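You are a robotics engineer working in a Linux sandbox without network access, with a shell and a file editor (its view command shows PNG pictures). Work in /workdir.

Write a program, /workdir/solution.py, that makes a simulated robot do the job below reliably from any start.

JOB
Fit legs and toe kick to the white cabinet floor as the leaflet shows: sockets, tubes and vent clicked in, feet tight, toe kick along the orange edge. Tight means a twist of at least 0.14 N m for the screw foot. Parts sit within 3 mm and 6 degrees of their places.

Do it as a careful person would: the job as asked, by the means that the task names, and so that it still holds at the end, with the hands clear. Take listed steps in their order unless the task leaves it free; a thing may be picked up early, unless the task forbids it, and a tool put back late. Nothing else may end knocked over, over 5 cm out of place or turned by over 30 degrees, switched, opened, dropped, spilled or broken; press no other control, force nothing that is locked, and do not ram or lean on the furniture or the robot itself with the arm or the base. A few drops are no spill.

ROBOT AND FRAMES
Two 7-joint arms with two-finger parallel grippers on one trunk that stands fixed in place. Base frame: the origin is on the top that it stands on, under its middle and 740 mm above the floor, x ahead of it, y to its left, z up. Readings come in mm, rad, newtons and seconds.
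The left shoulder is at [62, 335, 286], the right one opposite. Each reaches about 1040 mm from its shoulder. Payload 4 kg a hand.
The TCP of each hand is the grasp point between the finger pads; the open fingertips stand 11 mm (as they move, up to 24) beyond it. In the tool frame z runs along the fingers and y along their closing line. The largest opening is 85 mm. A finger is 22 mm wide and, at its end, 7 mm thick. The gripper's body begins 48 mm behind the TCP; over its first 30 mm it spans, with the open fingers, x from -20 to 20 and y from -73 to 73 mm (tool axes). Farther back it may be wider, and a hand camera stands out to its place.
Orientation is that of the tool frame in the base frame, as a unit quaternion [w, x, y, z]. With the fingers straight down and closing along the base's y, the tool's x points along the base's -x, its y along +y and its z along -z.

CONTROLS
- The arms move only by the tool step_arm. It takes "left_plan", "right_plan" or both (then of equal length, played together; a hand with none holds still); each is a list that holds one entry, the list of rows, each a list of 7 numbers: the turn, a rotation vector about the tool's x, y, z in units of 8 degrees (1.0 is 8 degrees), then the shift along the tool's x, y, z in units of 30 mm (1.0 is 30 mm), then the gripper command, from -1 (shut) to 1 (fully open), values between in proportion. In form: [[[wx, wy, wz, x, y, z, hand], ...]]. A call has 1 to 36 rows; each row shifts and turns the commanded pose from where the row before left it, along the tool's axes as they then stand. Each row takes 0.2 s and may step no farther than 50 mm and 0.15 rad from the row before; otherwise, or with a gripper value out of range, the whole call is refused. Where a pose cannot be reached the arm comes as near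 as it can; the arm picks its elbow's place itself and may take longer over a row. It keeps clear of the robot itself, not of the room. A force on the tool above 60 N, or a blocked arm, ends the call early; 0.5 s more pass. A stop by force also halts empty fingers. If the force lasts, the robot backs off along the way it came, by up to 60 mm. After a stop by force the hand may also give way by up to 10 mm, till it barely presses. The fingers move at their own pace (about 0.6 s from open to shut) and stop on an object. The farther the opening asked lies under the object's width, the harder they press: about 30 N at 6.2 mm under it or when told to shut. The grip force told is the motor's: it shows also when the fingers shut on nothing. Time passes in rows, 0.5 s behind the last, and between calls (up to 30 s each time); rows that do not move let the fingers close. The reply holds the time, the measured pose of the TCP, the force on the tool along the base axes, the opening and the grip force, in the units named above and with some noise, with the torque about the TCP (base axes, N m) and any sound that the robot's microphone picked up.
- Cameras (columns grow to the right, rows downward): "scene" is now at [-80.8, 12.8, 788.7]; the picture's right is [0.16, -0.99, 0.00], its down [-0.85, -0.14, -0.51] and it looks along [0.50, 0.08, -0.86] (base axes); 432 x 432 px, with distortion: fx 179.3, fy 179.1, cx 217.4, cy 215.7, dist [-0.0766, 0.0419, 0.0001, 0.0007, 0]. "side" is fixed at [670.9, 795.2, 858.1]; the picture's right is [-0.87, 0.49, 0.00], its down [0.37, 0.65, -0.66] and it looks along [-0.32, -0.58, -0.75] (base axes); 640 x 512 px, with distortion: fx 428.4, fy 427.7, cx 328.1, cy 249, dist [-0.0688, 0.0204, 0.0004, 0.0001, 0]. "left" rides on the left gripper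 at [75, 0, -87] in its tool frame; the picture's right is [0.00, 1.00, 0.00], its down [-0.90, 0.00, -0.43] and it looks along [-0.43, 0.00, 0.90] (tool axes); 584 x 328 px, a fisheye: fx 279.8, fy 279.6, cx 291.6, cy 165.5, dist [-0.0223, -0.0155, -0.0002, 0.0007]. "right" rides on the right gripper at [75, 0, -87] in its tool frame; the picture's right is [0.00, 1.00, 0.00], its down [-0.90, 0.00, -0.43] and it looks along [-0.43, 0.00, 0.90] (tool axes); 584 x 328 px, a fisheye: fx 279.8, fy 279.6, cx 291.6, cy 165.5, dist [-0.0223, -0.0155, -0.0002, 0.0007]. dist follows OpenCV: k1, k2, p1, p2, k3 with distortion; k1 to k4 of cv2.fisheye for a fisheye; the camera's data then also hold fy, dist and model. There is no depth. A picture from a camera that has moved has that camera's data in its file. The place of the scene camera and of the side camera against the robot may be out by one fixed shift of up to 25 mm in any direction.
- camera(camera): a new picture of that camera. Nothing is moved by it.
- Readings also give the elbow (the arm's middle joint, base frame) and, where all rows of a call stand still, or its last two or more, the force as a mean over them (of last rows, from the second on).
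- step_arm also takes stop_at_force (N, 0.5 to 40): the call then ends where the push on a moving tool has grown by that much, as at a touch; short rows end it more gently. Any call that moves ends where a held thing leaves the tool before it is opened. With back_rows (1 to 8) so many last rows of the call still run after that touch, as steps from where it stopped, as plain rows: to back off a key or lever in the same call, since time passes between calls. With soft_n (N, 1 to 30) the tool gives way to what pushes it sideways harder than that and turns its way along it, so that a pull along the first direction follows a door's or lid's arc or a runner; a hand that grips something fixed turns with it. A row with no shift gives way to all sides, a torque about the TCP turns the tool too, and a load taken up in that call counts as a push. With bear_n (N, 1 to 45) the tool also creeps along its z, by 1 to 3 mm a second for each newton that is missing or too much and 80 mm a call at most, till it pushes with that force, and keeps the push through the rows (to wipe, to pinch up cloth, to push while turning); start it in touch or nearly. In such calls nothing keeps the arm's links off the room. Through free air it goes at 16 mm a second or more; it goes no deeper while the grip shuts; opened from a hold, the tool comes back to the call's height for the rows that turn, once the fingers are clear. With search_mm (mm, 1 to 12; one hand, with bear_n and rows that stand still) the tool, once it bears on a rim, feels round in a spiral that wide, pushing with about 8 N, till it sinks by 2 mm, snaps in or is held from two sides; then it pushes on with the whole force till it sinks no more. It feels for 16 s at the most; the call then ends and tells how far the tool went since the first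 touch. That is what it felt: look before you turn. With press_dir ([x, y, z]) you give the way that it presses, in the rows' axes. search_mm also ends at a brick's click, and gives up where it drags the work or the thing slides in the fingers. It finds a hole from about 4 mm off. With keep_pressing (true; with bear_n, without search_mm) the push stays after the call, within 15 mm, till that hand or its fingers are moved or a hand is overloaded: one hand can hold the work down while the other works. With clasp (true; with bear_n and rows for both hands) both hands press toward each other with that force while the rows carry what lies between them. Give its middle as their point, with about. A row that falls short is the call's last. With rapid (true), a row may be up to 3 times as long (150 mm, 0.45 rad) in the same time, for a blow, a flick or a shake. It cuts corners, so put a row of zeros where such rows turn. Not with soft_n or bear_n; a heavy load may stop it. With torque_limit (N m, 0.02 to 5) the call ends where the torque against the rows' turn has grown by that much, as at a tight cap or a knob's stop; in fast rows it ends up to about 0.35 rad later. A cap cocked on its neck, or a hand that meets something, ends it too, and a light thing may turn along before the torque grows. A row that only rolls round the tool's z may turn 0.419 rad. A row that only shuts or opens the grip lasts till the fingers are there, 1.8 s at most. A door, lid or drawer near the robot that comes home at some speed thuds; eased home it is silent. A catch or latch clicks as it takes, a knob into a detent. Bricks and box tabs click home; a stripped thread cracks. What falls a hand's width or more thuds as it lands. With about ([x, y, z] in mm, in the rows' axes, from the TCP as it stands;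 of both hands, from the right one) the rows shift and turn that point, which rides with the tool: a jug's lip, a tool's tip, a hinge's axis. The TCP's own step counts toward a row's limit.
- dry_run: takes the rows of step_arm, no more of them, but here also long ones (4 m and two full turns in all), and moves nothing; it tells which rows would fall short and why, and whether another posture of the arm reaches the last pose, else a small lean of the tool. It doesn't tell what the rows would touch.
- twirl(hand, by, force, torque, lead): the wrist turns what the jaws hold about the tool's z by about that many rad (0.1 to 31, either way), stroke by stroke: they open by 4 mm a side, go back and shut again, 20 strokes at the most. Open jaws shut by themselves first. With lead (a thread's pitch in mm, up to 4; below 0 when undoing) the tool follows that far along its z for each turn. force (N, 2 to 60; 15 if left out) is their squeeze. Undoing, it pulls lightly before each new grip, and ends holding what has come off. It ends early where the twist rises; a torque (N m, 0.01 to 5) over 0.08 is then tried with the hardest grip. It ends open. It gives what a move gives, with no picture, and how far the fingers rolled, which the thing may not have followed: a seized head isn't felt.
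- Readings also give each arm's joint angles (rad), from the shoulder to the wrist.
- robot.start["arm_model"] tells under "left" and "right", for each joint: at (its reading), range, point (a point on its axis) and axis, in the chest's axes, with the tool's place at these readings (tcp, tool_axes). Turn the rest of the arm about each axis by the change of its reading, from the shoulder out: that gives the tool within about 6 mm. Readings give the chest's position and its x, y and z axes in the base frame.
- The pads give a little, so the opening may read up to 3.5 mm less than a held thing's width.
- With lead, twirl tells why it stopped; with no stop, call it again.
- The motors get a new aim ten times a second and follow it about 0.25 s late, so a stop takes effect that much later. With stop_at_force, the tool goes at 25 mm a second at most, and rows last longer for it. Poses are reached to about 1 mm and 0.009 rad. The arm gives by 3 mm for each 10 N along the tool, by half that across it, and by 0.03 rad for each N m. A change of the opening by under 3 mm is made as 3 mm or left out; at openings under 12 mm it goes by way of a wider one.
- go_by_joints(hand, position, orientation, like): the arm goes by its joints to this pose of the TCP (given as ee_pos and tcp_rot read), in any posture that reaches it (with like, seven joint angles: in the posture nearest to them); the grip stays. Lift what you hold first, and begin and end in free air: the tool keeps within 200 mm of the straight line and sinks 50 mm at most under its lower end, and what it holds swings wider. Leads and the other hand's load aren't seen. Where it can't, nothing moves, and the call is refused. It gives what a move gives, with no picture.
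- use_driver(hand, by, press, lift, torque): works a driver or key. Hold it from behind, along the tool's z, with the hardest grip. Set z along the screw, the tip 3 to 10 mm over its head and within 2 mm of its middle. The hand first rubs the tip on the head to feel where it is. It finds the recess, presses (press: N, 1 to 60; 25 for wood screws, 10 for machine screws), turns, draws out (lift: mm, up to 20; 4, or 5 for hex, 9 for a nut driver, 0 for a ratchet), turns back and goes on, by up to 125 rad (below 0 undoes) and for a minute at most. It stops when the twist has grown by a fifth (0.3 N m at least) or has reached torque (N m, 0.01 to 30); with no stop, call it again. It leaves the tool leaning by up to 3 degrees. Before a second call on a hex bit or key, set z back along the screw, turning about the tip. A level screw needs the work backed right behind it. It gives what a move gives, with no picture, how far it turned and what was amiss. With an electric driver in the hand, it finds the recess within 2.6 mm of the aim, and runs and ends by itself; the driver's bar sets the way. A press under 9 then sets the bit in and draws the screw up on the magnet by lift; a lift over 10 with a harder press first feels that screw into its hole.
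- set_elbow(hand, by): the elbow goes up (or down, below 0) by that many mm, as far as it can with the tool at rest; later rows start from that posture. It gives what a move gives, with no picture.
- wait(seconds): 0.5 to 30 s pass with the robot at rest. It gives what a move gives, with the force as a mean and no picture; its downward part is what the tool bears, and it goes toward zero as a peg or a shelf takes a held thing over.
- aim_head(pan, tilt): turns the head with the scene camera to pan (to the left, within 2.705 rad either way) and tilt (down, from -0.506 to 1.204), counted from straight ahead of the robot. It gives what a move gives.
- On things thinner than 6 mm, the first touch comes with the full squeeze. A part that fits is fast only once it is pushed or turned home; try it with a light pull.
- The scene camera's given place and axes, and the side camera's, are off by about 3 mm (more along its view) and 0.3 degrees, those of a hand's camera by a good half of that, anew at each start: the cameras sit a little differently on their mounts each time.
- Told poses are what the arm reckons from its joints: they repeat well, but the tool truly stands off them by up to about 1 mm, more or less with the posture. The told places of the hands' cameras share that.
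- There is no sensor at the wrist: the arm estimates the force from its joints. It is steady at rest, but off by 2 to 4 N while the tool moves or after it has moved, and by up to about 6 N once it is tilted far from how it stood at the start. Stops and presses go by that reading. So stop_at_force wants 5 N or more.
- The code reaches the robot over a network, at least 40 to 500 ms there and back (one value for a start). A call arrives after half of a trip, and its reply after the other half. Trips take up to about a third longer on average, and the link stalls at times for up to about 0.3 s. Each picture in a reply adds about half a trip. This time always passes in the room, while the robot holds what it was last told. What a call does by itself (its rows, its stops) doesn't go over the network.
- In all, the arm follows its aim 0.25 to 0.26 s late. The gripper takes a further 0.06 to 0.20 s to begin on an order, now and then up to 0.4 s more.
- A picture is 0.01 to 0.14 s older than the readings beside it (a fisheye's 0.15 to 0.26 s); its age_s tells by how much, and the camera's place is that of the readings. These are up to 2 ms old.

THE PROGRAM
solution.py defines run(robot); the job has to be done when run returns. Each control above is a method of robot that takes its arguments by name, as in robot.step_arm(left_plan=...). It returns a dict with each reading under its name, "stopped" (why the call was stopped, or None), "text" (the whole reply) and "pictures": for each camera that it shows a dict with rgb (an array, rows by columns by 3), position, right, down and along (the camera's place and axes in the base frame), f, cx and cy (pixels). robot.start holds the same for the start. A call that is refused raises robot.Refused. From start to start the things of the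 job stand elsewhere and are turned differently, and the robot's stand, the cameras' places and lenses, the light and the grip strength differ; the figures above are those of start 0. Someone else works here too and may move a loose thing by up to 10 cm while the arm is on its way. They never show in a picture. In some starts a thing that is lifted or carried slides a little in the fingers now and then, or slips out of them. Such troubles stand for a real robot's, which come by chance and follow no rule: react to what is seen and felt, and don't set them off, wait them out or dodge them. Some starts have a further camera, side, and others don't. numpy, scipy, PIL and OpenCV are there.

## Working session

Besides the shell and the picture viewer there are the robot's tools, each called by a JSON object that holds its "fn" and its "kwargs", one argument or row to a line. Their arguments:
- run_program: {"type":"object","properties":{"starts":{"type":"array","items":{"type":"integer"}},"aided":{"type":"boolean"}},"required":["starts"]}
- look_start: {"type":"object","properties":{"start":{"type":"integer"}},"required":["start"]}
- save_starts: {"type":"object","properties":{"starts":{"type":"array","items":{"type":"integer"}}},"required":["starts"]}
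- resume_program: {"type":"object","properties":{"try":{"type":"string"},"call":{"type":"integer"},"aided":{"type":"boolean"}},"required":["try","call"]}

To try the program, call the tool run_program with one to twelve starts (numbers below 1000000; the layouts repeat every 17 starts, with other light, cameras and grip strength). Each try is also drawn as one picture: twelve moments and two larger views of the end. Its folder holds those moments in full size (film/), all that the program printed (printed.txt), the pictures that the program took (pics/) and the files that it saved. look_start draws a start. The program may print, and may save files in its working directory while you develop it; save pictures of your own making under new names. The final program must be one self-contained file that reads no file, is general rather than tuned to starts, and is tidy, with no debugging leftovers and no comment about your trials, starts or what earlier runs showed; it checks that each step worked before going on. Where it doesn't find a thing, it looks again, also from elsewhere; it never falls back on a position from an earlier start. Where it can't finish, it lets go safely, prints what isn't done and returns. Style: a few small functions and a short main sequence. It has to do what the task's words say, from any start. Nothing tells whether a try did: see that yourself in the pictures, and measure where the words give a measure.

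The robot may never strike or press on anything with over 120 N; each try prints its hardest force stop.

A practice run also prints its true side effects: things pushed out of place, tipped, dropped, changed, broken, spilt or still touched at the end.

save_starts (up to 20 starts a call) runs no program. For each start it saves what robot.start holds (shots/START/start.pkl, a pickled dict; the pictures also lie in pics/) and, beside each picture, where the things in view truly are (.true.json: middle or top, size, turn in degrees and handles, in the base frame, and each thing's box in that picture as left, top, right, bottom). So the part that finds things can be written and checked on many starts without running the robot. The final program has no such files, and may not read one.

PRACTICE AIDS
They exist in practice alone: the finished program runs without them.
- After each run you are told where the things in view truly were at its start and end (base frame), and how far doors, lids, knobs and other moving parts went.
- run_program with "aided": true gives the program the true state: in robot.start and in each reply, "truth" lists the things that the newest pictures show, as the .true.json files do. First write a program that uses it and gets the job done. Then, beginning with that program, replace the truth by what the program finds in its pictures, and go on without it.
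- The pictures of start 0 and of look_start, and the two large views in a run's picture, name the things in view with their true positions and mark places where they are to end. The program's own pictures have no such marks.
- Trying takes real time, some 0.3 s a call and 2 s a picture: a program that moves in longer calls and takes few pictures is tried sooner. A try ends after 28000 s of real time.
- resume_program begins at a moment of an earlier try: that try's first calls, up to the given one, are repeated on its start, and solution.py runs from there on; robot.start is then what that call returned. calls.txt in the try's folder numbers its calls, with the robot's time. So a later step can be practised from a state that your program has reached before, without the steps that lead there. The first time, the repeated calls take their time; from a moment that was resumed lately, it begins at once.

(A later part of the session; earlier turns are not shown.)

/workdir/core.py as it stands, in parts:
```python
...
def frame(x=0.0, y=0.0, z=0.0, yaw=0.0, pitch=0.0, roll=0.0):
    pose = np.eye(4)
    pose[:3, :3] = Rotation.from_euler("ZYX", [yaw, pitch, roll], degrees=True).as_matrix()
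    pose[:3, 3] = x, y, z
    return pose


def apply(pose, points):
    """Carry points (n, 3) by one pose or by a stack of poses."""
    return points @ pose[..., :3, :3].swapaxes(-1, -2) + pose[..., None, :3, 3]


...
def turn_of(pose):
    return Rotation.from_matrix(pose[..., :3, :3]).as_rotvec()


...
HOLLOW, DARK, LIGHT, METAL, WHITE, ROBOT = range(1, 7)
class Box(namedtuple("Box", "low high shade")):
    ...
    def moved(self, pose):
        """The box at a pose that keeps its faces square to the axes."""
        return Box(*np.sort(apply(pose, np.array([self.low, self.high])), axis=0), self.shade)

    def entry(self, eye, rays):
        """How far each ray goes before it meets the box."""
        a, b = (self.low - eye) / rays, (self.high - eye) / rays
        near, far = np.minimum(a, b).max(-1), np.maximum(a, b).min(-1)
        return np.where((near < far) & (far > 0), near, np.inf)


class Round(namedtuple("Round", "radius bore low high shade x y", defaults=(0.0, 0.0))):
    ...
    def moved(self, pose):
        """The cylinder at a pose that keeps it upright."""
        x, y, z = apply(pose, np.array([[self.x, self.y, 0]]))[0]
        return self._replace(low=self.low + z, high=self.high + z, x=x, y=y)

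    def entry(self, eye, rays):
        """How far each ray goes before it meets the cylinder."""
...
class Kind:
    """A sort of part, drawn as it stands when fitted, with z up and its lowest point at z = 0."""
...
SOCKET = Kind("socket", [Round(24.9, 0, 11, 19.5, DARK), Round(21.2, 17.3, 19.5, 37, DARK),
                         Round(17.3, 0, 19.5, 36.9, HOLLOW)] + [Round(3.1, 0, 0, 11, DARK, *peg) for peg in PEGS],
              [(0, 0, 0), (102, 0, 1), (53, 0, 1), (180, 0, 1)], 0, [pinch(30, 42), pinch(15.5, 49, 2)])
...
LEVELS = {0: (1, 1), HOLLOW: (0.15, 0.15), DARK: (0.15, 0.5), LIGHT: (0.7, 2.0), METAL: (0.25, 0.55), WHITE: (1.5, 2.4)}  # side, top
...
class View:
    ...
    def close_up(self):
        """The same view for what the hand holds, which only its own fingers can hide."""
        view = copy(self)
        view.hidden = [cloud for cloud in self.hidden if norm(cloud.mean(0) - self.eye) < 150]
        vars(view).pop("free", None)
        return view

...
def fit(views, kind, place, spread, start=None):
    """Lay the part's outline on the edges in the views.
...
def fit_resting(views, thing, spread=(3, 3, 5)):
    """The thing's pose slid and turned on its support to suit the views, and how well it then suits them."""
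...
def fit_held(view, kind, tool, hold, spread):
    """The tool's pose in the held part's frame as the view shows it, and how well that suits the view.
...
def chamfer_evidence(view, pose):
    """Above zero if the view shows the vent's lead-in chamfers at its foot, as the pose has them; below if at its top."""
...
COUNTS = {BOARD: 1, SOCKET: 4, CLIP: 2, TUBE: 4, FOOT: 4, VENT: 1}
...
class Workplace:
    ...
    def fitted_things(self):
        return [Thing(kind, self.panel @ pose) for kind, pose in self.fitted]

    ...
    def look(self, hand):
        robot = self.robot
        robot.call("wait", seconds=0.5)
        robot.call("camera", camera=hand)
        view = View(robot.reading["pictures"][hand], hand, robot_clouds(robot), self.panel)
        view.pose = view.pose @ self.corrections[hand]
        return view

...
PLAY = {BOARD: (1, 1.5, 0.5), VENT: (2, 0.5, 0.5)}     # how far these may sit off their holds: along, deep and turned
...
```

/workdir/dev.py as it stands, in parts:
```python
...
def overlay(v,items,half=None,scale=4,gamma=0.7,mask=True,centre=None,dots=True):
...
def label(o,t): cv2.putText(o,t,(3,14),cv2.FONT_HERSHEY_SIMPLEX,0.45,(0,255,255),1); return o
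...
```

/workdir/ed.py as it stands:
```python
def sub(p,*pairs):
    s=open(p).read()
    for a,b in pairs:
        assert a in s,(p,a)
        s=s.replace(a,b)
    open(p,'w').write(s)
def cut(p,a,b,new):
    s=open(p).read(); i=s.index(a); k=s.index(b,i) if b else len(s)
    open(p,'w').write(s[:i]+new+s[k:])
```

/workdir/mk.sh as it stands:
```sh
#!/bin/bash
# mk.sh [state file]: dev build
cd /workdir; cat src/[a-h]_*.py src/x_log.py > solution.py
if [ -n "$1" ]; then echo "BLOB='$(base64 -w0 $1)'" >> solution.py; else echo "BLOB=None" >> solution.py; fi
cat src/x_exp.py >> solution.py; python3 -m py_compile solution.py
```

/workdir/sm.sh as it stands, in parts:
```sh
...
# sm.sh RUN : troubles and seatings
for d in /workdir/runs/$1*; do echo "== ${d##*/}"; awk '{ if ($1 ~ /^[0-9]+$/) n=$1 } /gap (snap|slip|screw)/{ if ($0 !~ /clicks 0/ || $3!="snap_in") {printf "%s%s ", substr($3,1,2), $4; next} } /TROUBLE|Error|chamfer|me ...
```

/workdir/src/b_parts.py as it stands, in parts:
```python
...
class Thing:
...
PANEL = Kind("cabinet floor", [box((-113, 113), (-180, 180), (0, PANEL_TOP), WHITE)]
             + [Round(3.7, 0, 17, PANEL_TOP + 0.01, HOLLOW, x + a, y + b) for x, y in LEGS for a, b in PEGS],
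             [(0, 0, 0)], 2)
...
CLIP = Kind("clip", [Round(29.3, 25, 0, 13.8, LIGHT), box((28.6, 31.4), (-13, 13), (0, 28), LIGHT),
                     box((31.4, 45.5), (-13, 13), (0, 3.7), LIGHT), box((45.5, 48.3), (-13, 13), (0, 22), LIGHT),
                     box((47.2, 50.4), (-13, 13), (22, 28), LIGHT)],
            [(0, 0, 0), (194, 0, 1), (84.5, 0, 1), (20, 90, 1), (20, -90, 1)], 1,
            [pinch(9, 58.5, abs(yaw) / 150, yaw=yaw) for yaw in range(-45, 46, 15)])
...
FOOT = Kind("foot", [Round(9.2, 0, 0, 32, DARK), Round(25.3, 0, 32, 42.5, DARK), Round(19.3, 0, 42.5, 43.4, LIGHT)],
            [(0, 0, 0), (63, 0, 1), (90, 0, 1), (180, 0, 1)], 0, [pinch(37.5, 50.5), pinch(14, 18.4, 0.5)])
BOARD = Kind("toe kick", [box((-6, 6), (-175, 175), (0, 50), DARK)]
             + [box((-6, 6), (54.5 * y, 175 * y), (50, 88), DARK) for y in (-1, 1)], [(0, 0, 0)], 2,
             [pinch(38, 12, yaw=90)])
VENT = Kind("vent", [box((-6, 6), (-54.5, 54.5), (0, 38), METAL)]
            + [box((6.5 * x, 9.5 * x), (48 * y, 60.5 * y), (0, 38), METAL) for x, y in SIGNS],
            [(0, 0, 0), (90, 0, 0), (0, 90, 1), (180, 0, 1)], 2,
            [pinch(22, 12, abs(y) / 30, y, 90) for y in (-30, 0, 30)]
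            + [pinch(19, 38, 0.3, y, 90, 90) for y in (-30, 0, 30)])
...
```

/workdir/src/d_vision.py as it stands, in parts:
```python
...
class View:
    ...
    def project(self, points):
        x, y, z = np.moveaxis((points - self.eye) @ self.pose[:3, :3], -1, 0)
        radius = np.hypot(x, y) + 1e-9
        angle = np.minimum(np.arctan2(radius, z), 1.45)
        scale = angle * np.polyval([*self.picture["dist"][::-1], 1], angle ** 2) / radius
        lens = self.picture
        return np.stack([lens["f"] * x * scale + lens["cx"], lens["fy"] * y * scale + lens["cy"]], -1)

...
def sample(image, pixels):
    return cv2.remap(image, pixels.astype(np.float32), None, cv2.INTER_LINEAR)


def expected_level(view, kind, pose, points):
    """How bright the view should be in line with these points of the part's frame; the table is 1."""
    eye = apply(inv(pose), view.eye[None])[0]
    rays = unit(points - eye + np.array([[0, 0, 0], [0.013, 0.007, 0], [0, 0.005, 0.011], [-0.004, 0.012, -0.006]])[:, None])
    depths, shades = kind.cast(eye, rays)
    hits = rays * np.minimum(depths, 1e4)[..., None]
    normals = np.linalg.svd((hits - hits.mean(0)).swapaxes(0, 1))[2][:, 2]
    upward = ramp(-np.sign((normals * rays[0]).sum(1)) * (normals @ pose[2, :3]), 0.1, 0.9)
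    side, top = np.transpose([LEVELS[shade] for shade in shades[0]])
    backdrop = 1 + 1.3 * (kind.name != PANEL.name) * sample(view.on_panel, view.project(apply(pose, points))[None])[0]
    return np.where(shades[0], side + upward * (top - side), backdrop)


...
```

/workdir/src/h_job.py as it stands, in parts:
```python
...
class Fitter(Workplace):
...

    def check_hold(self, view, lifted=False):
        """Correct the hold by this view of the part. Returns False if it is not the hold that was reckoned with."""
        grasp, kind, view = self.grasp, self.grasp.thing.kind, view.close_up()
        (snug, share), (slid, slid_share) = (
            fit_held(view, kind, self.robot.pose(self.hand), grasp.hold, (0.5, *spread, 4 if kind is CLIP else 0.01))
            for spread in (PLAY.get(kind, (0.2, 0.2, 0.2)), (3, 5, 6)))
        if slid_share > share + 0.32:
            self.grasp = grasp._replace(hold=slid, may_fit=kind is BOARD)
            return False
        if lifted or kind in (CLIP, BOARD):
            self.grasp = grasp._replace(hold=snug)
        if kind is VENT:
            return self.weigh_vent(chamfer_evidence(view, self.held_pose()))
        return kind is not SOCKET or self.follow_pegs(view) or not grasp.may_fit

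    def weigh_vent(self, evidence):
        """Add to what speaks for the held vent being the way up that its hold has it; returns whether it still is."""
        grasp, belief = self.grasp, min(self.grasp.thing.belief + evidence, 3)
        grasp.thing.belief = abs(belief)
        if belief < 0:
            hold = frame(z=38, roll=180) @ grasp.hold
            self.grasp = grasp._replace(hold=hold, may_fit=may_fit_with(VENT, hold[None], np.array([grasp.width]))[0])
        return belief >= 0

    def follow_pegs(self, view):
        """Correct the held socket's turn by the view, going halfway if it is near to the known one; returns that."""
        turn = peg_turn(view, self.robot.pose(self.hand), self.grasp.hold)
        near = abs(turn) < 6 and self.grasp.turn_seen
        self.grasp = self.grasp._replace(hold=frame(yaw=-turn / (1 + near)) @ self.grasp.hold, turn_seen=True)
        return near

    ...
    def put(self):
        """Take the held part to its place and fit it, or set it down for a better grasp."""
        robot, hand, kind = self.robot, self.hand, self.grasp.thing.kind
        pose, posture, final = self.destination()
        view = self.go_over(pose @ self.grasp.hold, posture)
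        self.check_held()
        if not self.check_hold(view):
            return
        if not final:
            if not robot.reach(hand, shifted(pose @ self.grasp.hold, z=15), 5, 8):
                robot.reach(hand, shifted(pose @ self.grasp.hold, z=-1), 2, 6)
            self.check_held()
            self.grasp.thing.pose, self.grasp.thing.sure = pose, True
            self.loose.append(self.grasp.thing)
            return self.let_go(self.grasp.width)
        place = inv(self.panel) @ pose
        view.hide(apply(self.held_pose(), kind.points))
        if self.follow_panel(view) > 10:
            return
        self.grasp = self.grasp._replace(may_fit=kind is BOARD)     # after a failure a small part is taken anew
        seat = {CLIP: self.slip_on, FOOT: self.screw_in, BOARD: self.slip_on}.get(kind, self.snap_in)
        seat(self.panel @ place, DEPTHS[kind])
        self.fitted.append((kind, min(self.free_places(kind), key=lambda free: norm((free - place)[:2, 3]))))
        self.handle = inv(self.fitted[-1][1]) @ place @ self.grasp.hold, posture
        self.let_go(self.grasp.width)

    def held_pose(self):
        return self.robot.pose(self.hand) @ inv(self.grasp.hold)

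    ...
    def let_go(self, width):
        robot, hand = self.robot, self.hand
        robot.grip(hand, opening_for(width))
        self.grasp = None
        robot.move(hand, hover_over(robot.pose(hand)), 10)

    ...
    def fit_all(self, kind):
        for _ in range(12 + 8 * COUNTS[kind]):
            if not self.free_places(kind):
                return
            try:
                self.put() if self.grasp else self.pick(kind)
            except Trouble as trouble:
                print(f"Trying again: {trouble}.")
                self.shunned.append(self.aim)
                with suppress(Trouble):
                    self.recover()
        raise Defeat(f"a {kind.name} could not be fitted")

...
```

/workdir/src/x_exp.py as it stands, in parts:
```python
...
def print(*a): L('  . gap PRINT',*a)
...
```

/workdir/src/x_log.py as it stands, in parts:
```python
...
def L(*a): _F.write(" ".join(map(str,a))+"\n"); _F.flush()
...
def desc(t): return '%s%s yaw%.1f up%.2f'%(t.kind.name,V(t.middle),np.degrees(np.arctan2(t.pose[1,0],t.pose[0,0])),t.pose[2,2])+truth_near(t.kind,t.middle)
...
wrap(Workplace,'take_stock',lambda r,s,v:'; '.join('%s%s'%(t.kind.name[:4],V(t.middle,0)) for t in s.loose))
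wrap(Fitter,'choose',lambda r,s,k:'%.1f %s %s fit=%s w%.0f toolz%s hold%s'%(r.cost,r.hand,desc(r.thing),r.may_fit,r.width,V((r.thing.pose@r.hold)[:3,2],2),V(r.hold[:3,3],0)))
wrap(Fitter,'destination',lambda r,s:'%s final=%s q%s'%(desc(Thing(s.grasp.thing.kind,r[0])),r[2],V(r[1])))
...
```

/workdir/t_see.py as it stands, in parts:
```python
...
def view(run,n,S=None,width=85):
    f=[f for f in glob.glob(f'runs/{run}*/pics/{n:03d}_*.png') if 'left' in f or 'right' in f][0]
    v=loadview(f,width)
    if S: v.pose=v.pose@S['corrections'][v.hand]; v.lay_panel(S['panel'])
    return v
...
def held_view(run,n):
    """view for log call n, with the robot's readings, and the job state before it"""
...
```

```bash
cd /workdir; cat > t_held.py <<'E'
from t_sv import *
import multiprocessing as mp
def one(run):
    cv2.setNumThreads(1); L=open(f'runs/{run}/log.txt').read().split('\n'); out=[]
    for i,l in enumerate(L):
        if '. hover' in l:
            n=max(int(x.split()[0]) for x in L[i-12:i] if re.match(r'\d+ cam',x)); v,j=held_view(run,n); g=j.grasp
            if not g: continue
            v=v.close_up(); k=g.thing.kind
            m=re.search(r'hover (?:toe )?\w+\(([^)]*)\).* T\(([^)]*)\) y(\S+) t(\d+)',l); tr=np.array(eval(m[1]))-eval(m[2]) if m else None
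            res=[]
            for sp in (PLAY.get(k,(.2,.2,.2)),(3,5,6)):
                h,sh=fit_held(v,k,v.tool,g.hold,(0.5,*sp,4 if k is CLIP else .01)); res.append((sh,h))
            E=[]
            for h in (g.hold,res[0][1],res[1][1]):
                P=v.tool@inv(h); E.append(np.r_[Thing(k,P).middle-(tr if m else Thing(k,v.tool@inv(g.hold)).middle),(np.degrees(np.arctan2(P[1,0],P[0,0]))-float(m[3])+90+45)%90-45 if m and k in(CLIP,BOARD) else 0])
            out.append((run,n,k.name,res[0][0],res[1][0],np.array(E),m and int(m[4])))
    return out
if __name__=='__main__':
    with mp.Pool(2) as P: R=sum(P.map(one,[f.split('/')[1] for f in sorted(glob.glob('runs/022*/cams.pk'))]),[])
    for k in set(r[2] for r in R):
        A=[r for r in R if r[2]==k]; d=np.array([r[4]-r[3] for r in A]); print(k,len(A),'share',np.percentile([r[3] for r in A],[0,10,50]),'gain',np.percentile(d,[50,90,100]),'rms',*[np.sqrt(np.mean([r[5][i]**2 for r in A],0)) for i in (0,1)])
    for run,n,k,a,b,E,t in R:
        if b>a+0.15 or abs(E[0]).max()>3 or k in('clip','toe kick') and abs(E[1]).max()>2.5: print(run[4:],n,k,'%.2f %.2f'%(a,b),*E.round(1),t)
E
time python3 t_held.py
```

```text
vent 10 share [0.36 0.42 0.65] gain [0.01 0.09 0.14] rms [0. 0. 0. 0.] [0.52 1.1  0.28 0.  ]
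clip 26 share [0.17 0.22 0.33] gain [0.05 0.21 0.26] rms [0.98 0.78 3.63 1.99] [0.82 1.02 3.58 2.98]
toe kick 9 share [0.54 0.69 0.84] gain [0.   0.12 0.4 ] rms [0.95 1.77 4.41 0.31] [0.94 1.45 3.73 0.31]
socket 54 share [0.25 0.39 0.6 ] gain [0.   0.11 0.18] rms [0.77 0.6  0.46 0.  ] [0.79 0.63 0.44 0.  ]
tube 48 share [0.21 0.35 0.58] gain [0.06 0.3  0.45] rms [0.7  0.72 0.97 0.  ] [0.78 0.81 0.95 0.  ]
foot 47 share [0.49 0.79 0.87] gain [0.   0.02 0.37] rms [0.77 0.82 0.52 0.  ] [0.83 0.73 0.5  0.  ]
start17 161 clip 0.31 0.47 [ 0.4 -1.3  0.5  0.2] [ 0.2  0.7  0.7 -2.3] [-2.2  0.   0.9 -0.7] 0
start17 269 tube 0.41 0.77 [0.4 1.  0.7 0. ] [0.3 1.6 0.9 0. ] [-2.9 -2.3 11.7  0. ] 0
start21 110 socket 0.42 0.59 [-1.2 -0.7  0.5  0. ] [-1.3 -0.3  0.2  0. ] [-2.7 -2.2 -3.3  0. ] 0
start21 172 clip 0.32 0.52 [ 1.4  0.2 -0.   0.1] [ 0.1 -0.9 -0.   2.7] [-3.  -0.7  0.5  0.7] 0
start21 482 toe kick 0.84 0.88 [-1.1 -2.3 -1.3  0.2] [-1.1 -2.8 -1.5  0.2] [-1.  -0.8 -0.8  0.2] 0
start22 119 socket 0.38 0.56 [-0.5  0.   0.5  0. ] [ 0.2 -0.   0.5  0. ] [ 3.1  0.5 -3.2  0. ] 0
start22 193 clip 0.22 0.44 [-0.8 -0.1  0.6 -0.2] [-1.4 -1.1  0.7  1.9] [-1.9 -1.9  0.8  0.5] 0
start23 154 clip 0.28 0.52 [1.5 0.1 0.1 0.1] [ 2.1 -0.5  0.4 -1. ] [-0.5 -0.9  1.   0.6] 0
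start23 386 tube 0.21 0.47 [-0.3 -2.4  3.1  0. ] [ 0.2 -2.8  3.1  0. ] [ 1.8 -0.5  1.   0. ] 4
start25 234 tube 0.41 0.57 [-1.5  0.4 -0.9  0. ] [-1.7  0.5 -0.7  0. ] [-2.4 -0.6  0.1  0. ] 0
start25 280 tube 0.51 0.81 [ 0.8 -0.   0.8  0. ] [0.6 0.2 0.7 0. ] [ 2.7 -3.5 11.5  0. ] 0
start27 178 socket 0.25 0.42 [ 0.1 -1.   0.3  0. ] [ 0.1 -0.5  0.1  0. ] [-0.7 -2.2 -3.1  0. ] 0
start27 317 tube 0.36 0.66 [-0.1  0.2 -0.1  0. ] [ 0.3 -0.2 -0.2  0. ] [-1.4  0.5 10.8  0. ] 0
start27 342 tube 0.56 0.79 [-0.4  0.5 -0.9  0. ] [ 0.5 -0.2 -0.2  0. ] [1.  0.5 0.5 0. ] 0
start27 369 tube 0.37 0.70 [-1.6 -1.8  1.2  0. ] [-1.  -1.2  0.9  0. ] [ 0.5 -0.5  0.   0. ] 4
start27 392 tube 0.78 0.95 [ 0.6  0.1 -0.6  0. ] [1.6 0.5 0.1 0. ] [1.4 0.2 0.8 0. ] 0
start27 519 foot 0.49 0.86 [ 0.8 -2.3  3.1  0. ] [ 1.6 -1.7  2.8  0. ] [ 0.2  0.3 -0.2  0. ] 1
start28 178 clip 0.18 0.38 [-0.5  1.   0.6  0.3] [0.  0.4 0.7 2.9] [-2.2  0.7  2.2  2.2] 0
start28 432 toe kick 0.54 0.94 [ -0.7  -3.2 -12.6   0.2] [ -1.   -2.4 -10.9   0.2] [-1.6 -1.9 -2.5  0.2] 5
start29 239 tube 0.54 0.76 [-0.1  0.9 -0.   0. ] [0.1 0.4 0.1 0. ] [ 1.4  3.9 11.2  0. ] 0
start29 284 tube 0.61 0.79 [ 0.2  0.3 -0.2  0. ] [ 0.  -0.1  0.3  0. ] [ 0.4  3.1 11.1  0. ] 0
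start30 198 clip 0.17 0.43 [-0.7  1.4 -0.1 -9. ] [ -0.    3.2   0.1 -10.5] [ -0.3   2.8   1.5 -11.1] 1
start30 220 clip 0.60 0.61 [ 1.3  0.6  0.2 -1.1] [ 0.5  0.7  0.2 -2.7] [-0.  -0.3 -0.1 -1.3] 0
start31 238 tube 0.60 0.87 [-0.2 -0.5 -0.4  0. ] [0.8 0.3 0.1 0. ] [-1.  -1.6  1.4  0. ] 0
start31 292 tube 0.64 0.81 [-0.4 -0.5  0.2  0. ] [-0.9 -0.1  0.6  0. ] [-1.5 -1.   1.4  0. ] 1
start32 312 tube 0.22 0.67 [-0.9 -0.6  1.   0. ] [-0.3 -0.7  0.9  0. ] [-3.8  0.8 11.6  0. ] 1
start33 228 clip 0.33 0.36 [ 1.8  0.2 13.2 -0.7] [-0.3  0.2 12.9 -3.3] [-0.3  0.3 11.7 -4. ] 14
start33 254 clip 0.33 0.37 [-0.8  0.3 12.8 -3.7] [-1.2  0.6 12.8 -5.2] [-1.5  0.7 11.4 -5.2] 15
start33 279 clip 0.31 0.39 [ 0.2 -0.3  0.1  1. ] [ 0.2 -0.9  0.   6. ] [-1.6  0.7 -0.2  5.5] 0
start33 344 tube 0.35 0.79 [-0.5  0.1 -0.1  0. ] [-0.3  0.1  0.5  0. ] [-2.   3.4 11.1  0. ] 1
real	0m29.457s
user	0m55.882s
sys	0m1.643s
```

```bash
cd /workdir; cat > t1.py <<'E'
from t_sv import *
ims=[]
for run in ('022_start30','022_start33','022_start22','022_start28'):
    L=open(f'runs/{run}/log.txt').read().split('\n'); row=[]
    for i,l in enumerate(L):
        if ('. hover clip' in l or 'gap after clip' in l) and len(row)<4:
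            n=max(int(x.split()[0]) for x in L[i-12:i] if re.match(r'\d+ cam',x)); v,j=held_view(run,n)
            P=v.tool@inv(j.grasp.hold) if 'hover' in l else v.after.fitted_things()[-1].pose
            row.append(label(overlay(v,[(CLIP,P)],half=110,scale=1.5,mask=False,gamma=1,dots=False),run[4:]+' %d'%n))
    ims.append(np.hstack(row))
cv2.imwrite('v/a.png',np.vstack(ims))
E
python3 t1.py
```

```text
(no output)
```

View /workdir/v/a.png

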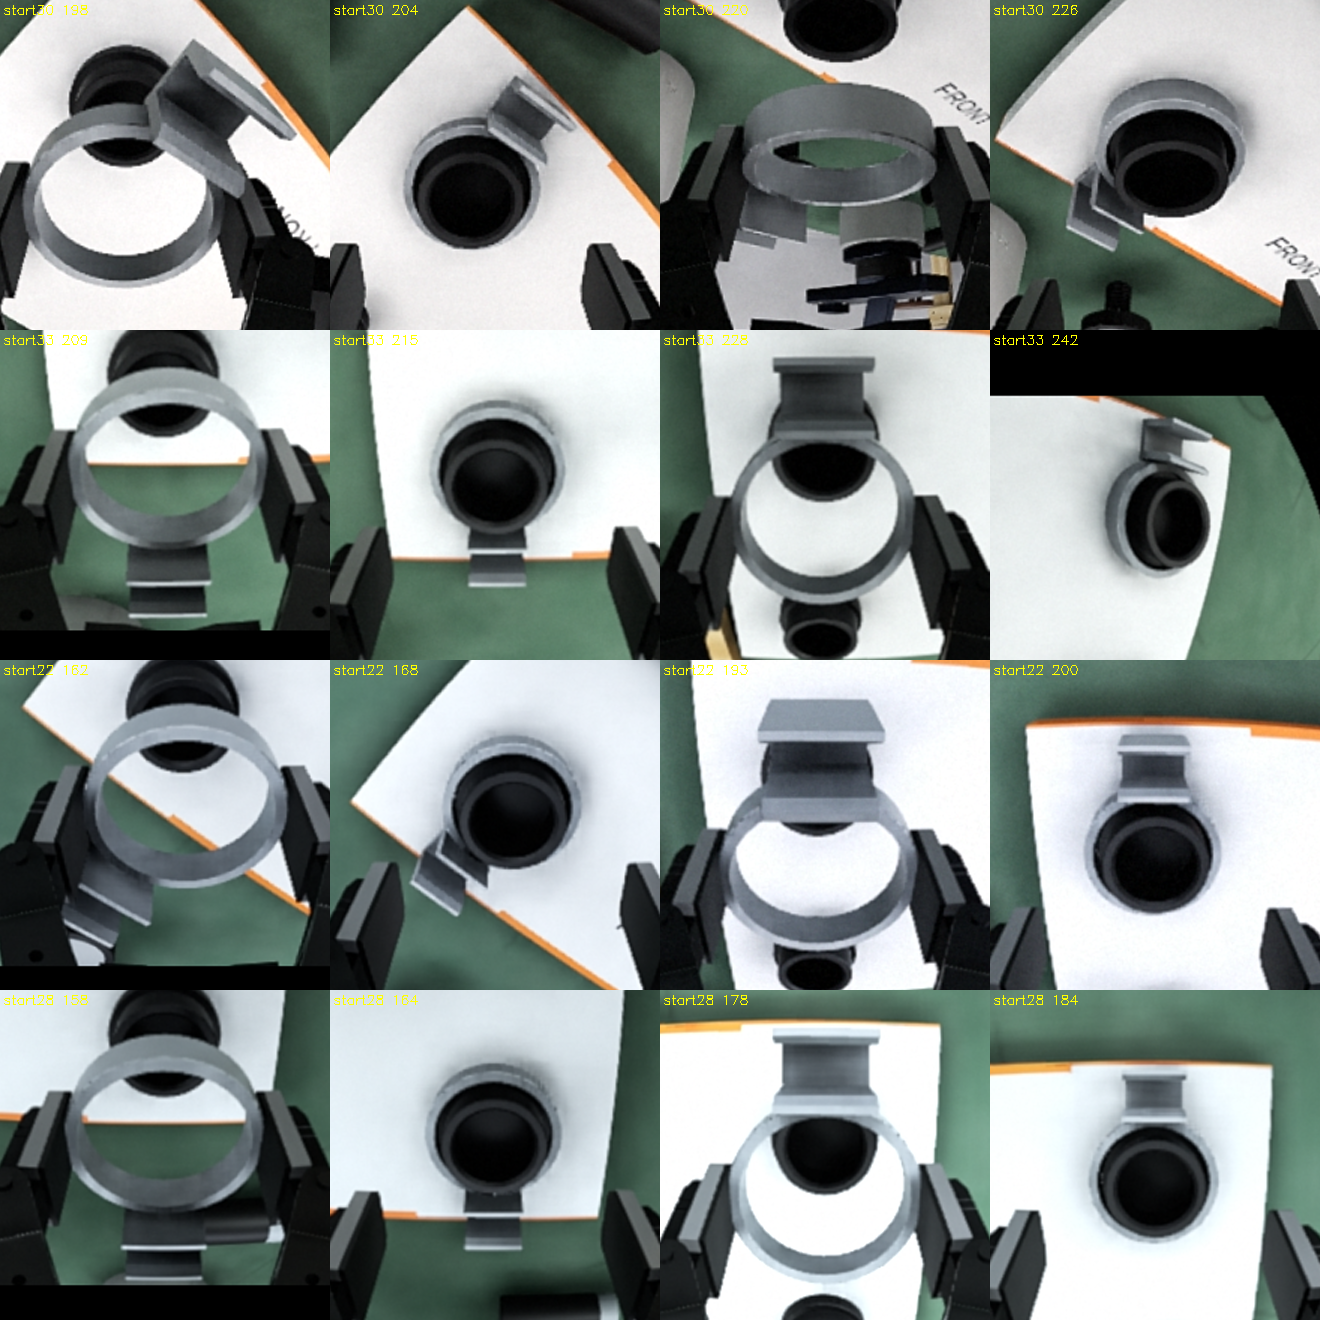

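```bash
cd /workdir; cat > t1.py <<'E'
from t_sv import *
import core
C=[]
for f in sorted(glob.glob('runs/022*/cams.pk')):
    run=f.split('/')[1]; L=open(f'runs/{run}/log.txt').read().split('\n')
    for i,l in enumerate(L):
        if 'gap after clip' in l and 'clicks' in ''.join(L[i-6:i]) and 'TROUBLE' not in ''.join(L[i-8:i]):
            n=max(int(x.split()[0]) for x in L[i-12:i] if re.match(r'\d+ cam',x)); v,j=held_view(run,n)
            t=v.after.fitted_things()[-1]; ty=float(re.search(r' y(\S+) t',l)[1])
            if t.kind is CLIP: C.append((run,n,v,t.pose,ty))
K=Kind('clip',CLIP.solids+[s.moved(frame(z=-11)) for s in SOCKET.solids[:3]],[])
for name,kind,lv in (('plain',CLIP,(0.7,2.0)),('socket',K,(0.7,2.0)),('plain',CLIP,(0.7,1.3)),('socket',K,(0.7,1.3)),('socket',K,(0.9,1.1))):
    core.LEVELS[LIGHT]=lv; E=[];S=[]
    for run,n,v,P,ty in C:
        for d in (0,8,-8):
            P0=P@frame(yaw=d); x,s,_=fit([v],kind,lambda _,x:P0@frame(x[0],x[1],0,x[2]),(1.5,1.5,6)); Q=P0@frame(yaw=x[2])
            E.append((np.degrees(np.arctan2(Q[1,0],Q[0,0]))-ty+90+45)%90-45); S.append(s)
    print(name,lv,len(C),np.percentile(np.abs(E),[50,75,90,100]),np.percentile(S,[0,50]))
E
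time python3 t1.py
```

```text
plain (0.7, 2.0) 24 [ 0.28  0.49  4.68 21.15] [0.22 0.43]
socket (0.7, 2.0) 24 [ 0.74  1.45  6.34 21.86] [0.44 0.56]
plain (0.7, 1.3) 24 [ 0.26  0.45  0.51 21.28] [0.26 0.53]
socket (0.7, 1.3) 24 [ 0.56  1.03  1.29 21.42] [0.46 0.62]
socket (0.9, 1.1) 24 [ 0.86  1.53  2.04 16.07] [0.45 0.6 ]
real	0m23.612s
user	0m43.091s
sys	0m0.384s
```

```bash
cd /workdir; python3 - <<'E'
from ed import *
sub('src/d_vision.py',("""    backdrop = 1 + 1.3 * (kind.name != PANEL.name) * sample(view.on_panel, view.project(apply(pose, points))[None])[0]
    return np.where(shades[0], side + upward * (top - side), backdrop)
""","""    on_panel = (kind.name != PANEL.name) * sample(view.on_panel, view.project(apply(pose, points))[None])[0]
    top = np.minimum(top, 2.4 - 1.1 * on_panel)     # before the cabinet floor even a light part looks dim
    return np.where(shades[0], side + upward * (top - side), 1 + 1.3 * on_panel)
"""))
s=open('t1.py').read()
s=s[:s.index("K=Kind")]+'''
for run,n,v,P,ty in C:
    E=[];S=[]
    for d in (0,8,-8,16):
        P0=P@frame(yaw=d); x,s,_=fit([v],CLIP,lambda _,x:P0@frame(x[0],x[1],0,x[2]),(1.5,1.5,6)); Q=P0@frame(yaw=x[2])
        E.append((np.degrees(np.arctan2(Q[1,0],Q[0,0]))-ty+90+45)%90-45); S.append(s)
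    if np.abs(E).max()>1.2: print(run,n,np.array(E),np.array(S))
'''
open('t1.py','w').write(s)
E
python3 t1.py; python3 t_held.py
```

```text
022_start17 167 [-0.24 -0.2  -0.29  1.22] [0.53 0.52 0.53 0.41]
022_start17 187 [ 0.25  0.31  0.2  12.42] [0.58 0.58 0.58 0.4 ]
022_start21 180 [-0.1  -0.07 -0.12  9.13] [0.54 0.54 0.54 0.36]
022_start21 203 [ 0.46 13.33  0.37 20.63] [0.4  0.26 0.4  0.29]
022_start22 168 [ 0.31  0.38  0.17 18.76] [0.49 0.49 0.49 0.32]
022_start22 200 [-0.48 -0.45 -0.5   5.22] [0.5  0.5  0.51 0.35]
022_start23 160 [0.23 0.28 0.2  1.88] [0.54 0.54 0.53 0.41]
022_start23 179 [ -0.04   0.   -10.13   6.27] [0.45 0.44 0.37 0.38]
022_start25 158 [0.07 0.11 0.04 7.93] [0.55 0.55 0.55 0.37]
022_start28 184 [0.44 0.48 0.41 8.39] [0.41 0.41 0.41 0.32]
022_start29 202 [-0.05 -0.02 -0.08 13.03] [0.49 0.49 0.49 0.35]
022_start29 223 [ 0.16  0.24  0.08 19.75] [0.43 0.44 0.42 0.33]
022_start30 204 [-16.05  -0.07 -21.41  -0.03] [0.37 0.51 0.32 0.51]
022_start30 226 [-0.42 -0.35 -0.49 14.96] [0.53 0.53 0.53 0.38]
022_start31 199 [-0.07 -0.03 -0.11  7.59] [0.61 0.6  0.6  0.43]
022_start32 190 [ 0.32  0.35  0.28 10.04] [0.62 0.63 0.63 0.45]
022_start33 285 [ 5.52 11.51  0.18 19.26] [0.4  0.38 0.39 0.39]
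socket 54 share [0.25 0.39 0.6 ] gain [0.   0.11 0.18] rms [0.77 0.6  0.46 0.  ] [0.79 0.63 0.44 0.  ]
clip 26 share [0.16 0.26 0.35] gain [0.03 0.12 0.14] rms [0.98 0.78 3.63 1.99] [0.88 1.01 3.62 2.14]
toe kick 9 share [0.54 0.69 0.84] gain [0.   0.12 0.4 ] rms [0.95 1.77 4.41 0.31] [0.94 1.45 3.73 0.31]
vent 10 share [0.36 0.42 0.65] gain [0.01 0.09 0.14] rms [0. 0. 0. 0.] [0.52 1.1  0.28 0.  ]
foot 47 share [0.49 0.79 0.87] gain [0.   0.02 0.37] rms [0.77 0.82 0.52 0.  ] [0.83 0.73 0.5  0.  ]
tube 48 share [0.21 0.37 0.61] gain [0.06 0.3  0.45] rms [0.7  0.72 0.97 0.  ] [0.79 0.81 0.95 0.  ]
start17 269 tube 0.41 0.77 [0.4 1.  0.7 0. ] [0.3 1.6 0.9 0. ] [-2.9 -2.3 11.7  0. ] 0
start21 110 socket 0.42 0.59 [-1.2 -0.7  0.5  0. ] [-1.3 -0.3  0.2  0. ] [-2.7 -2.2 -3.3  0. ] 0
start21 482 toe kick 0.84 0.88 [-1.1 -2.3 -1.3  0.2] [-1.1 -2.8 -1.5  0.2] [-1.  -0.8 -0.8  0.2] 0
start22 119 socket 0.38 0.56 [-0.5  0.   0.5  0. ] [ 0.2 -0.   0.5  0. ] [ 3.1  0.5 -3.2  0. ] 0
start23 386 tube 0.21 0.49 [-0.3 -2.4  3.1  0. ] [ 0.3 -2.8  3.1  0. ] [ 1.7 -0.7  0.9  0. ] 4
start25 280 tube 0.51 0.81 [ 0.8 -0.   0.8  0. ] [0.6 0.2 0.7 0. ] [ 2.7 -3.5 11.5  0. ] 0
start27 178 socket 0.25 0.42 [ 0.1 -1.   0.3  0. ] [ 0.1 -0.5  0.1  0. ] [-0.7 -2.2 -3.1  0. ] 0
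start27 317 tube 0.36 0.66 [-0.1  0.2 -0.1  0. ] [ 0.3 -0.2 -0.2  0. ] [-1.4  0.5 10.8  0. ] 0
start27 342 tube 0.56 0.79 [-0.4  0.5 -0.9  0. ] [ 0.5 -0.2 -0.2  0. ] [1.  0.5 0.5 0. ] 0
start27 369 tube 0.37 0.70 [-1.6 -1.8  1.2  0. ] [-1.  -1.2  0.9  0. ] [ 0.5 -0.5  0.   0. ] 4
start27 392 tube 0.78 0.95 [ 0.6  0.1 -0.6  0. ] [1.6 0.5 0.1 0. ] [1.4 0.2 0.8 0. ] 0
start27 519 foot 0.49 0.86 [ 0.8 -2.3  3.1  0. ] [ 1.6 -1.7  2.8  0. ] [ 0.2  0.3 -0.2  0. ] 1
start28 432 toe kick 0.54 0.94 [ -0.7  -3.2 -12.6   0.2] [ -1.   -2.4 -10.9   0.2] [-1.6 -1.9 -2.5  0.2] 5
start29 239 tube 0.54 0.76 [-0.1  0.9 -0.   0. ] [0.1 0.4 0.1 0. ] [ 1.4  3.9 11.2  0. ] 0
start29 284 tube 0.61 0.79 [ 0.2  0.3 -0.2  0. ] [ 0.  -0.1  0.3  0. ] [ 0.4  3.1 11.1  0. ] 0
start30 198 clip 0.21 0.32 [-0.7  1.4 -0.1 -9. ] [-0.8  2.7  0.1 -8.6] [-0.4  2.5  1.  -9.2] 1
start30 220 clip 0.60 0.61 [ 1.3  0.6  0.2 -1.1] [ 0.5  0.7  0.2 -2.7] [-0.  -0.3 -0.1 -1.3] 0
start31 238 tube 0.60 0.87 [-0.2 -0.5 -0.4  0. ] [0.8 0.3 0.1 0. ] [-1.  -1.6  1.4  0. ] 0
start31 292 tube 0.64 0.81 [-0.4 -0.5  0.2  0. ] [-0.9 -0.1  0.6  0. ] [-1.5 -1.   1.4  0. ] 1
start32 312 tube 0.22 0.67 [-0.9 -0.6  1.   0. ] [-0.3 -0.7  0.9  0. ] [-3.8  0.8 11.6  0. ] 1
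start33 228 clip 0.16 0.29 [ 1.8  0.2 13.2 -0.7] [ 1.8  1.2 13.1 -1.4] [ 4.9  0.9  7.8 -0.7] 14
start33 254 clip 0.27 0.31 [-0.8  0.3 12.8 -3.7] [-1.2  0.6 12.8 -5.4] [-1.2  0.6 12.3 -5.3] 15
start33 344 tube 0.35 0.79 [-0.5  0.1 -0.1  0. ] [-0.3  0.1  0.5  0. ] [-2.   3.4 11.1  0. ] 1
```

```bash
cd /workdir; cat > e1.py <<'E'
from ed import *
cut('src/h_job.py','    def check_hold(self','    def weigh_vent(self','''    def check_hold(self, view, lifted=False):
        """Correct the hold by this view of the part. Returns False if it is not the hold that was reckoned with."""
        grasp, kind, view = self.grasp, self.grasp.thing.kind, view.close_up()
        if lifted or kind in (FOOT, BOARD):     # of the others, the parts behind them blur the outline
            (snug, share), (slid, slid_share) = (
                fit_held(view, kind, self.robot.pose(self.hand), grasp.hold, (0.5, *play, 2 if kind is CLIP else 0.01))
                for play in (PLAY.get(kind, (0.2, 0.2, 0.2)), (3, 5, 6)))
            if slid_share > share + 0.32:
                self.grasp = grasp._replace(hold=slid, may_fit=kind is BOARD)
                return False
            if lifted:
                self.grasp = grasp._replace(hold=snug)
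        if kind is VENT:
            return self.weigh_vent(chamfer_evidence(view, self.held_pose()))
        return kind is not SOCKET or not grasp.may_fit or self.follow_pegs(view)

''')
sub('src/h_job.py',("""        self.let_go(self.grasp.width)

    def held_pose""","""        self.let_go(self.grasp.width)
        if kind is CLIP:
            self.check_clip()

    def check_clip(self):
        \"\"\"Look at the clip fitted last; if it is askew, it counts as a loose part again.\"\"\"
        view, place = self.look(self.hand), self.fitted_things()[-1].pose
        fits = [fit_resting([view], Thing(CLIP, place @ frame(yaw=yaw)), (1.5, 1.5, 4)) for yaw in (0, -7, 7, -14, 14)]
        pose, share = max(fits, key=lambda entry: entry[1])
        if share > 0.33 and norm(turn_of(inv(place) @ pose)) > np.radians(3.5):
            self.fitted.pop()
            self.loose.append(Thing(CLIP, pose, sure=True))

    def held_pose"""))
E
python3 e1.py; sed -n '/def put(self/,/def check_clip/p' src/h_job.py; ./mk.sh
```

```text
    def put(self):
        """Take the held part to its place and fit it, or set it down for a better grasp."""
        robot, hand, kind = self.robot, self.hand, self.grasp.thing.kind
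        pose, posture, final = self.destination()
        view = self.go_over(pose @ self.grasp.hold, posture)
        self.check_held()
        if not self.check_hold(view):
            return
        if not final:
            if not robot.reach(hand, shifted(pose @ self.grasp.hold, z=15), 5, 8):
                robot.reach(hand, shifted(pose @ self.grasp.hold, z=-1), 2, 6)
            self.check_held()
            self.grasp.thing.pose, self.grasp.thing.sure = pose, True
            self.loose.append(self.grasp.thing)
            return self.let_go(self.grasp.width)
        place = inv(self.panel) @ pose
        view.hide(apply(self.held_pose(), kind.points))
        if self.follow_panel(view) > 10:
            return
        self.grasp = self.grasp._replace(may_fit=kind is BOARD)     # after a failure a small part is taken anew
        seat = {CLIP: self.slip_on, FOOT: self.screw_in, BOARD: self.slip_on}.get(kind, self.snap_in)
        seat(self.panel @ place, DEPTHS[kind])
        self.fitted.append((kind, min(self.free_places(kind), key=lambda free: norm((free - place)[:2, 3]))))
        self.handle = inv(self.fitted[-1][1]) @ place @ self.grasp.hold, posture
        self.let_go(self.grasp.width)
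        if kind is CLIP:
            self.check_clip()

    def check_clip(self):
```

```bash
cd /workdir; python3 - <<'E'
from ed import *
sub('src/h_job.py',("range(12 + 8 * COUNTS[kind])","range(24 + 6 * COUNTS[kind])"))
sub('src/x_log.py',("(r.cost,r.hand,desc(r.thing),r.may_fit,","(r.cost,r.hand,desc(r.thing),r.may_fit if r.drag is None else 'DRAG%s'%r.drag,"))
E
sed -i 's/TROUBLE|Error|chamfer|measured/TROUBLE|Error|DRAG|measured/; s/\/sear=\/{printf "\[srch %d\] ", n}/\/sear=\/{printf "[srch %d] ", n} \/chamfer_ev\/{printf "ev%s ", $3}/' sm.sh; cat sm.sh; ./mk.sh
```

```text
#!/bin/bash
# sm.sh RUN : troubles and seatings
for d in /workdir/runs/$1*; do echo "== ${d##*/}"; awk '{ if ($1 ~ /^[0-9]+$/) n=$1 } /gap (snap|slip|screw)/{ if ($0 !~ /clicks 0/ || $3!="snap_in") {printf "%s%s ", substr($3,1,2), $4; next} } /TROUBLE|Error|DRAG|measured|PRINT (Not|All)/{ s=$0; sub(/^ *(\. gap|\.|!! TROUBLE)/,"",s); if (s!=last) printf "\n%d:%s\n", n, substr(s,1,190); last=s } /sear=/{printf "[srch %d] ", n} /chamfer_ev/{printf "ev%s ", $3}' $d/log.txt | grep -v '^$'; echo; done
```

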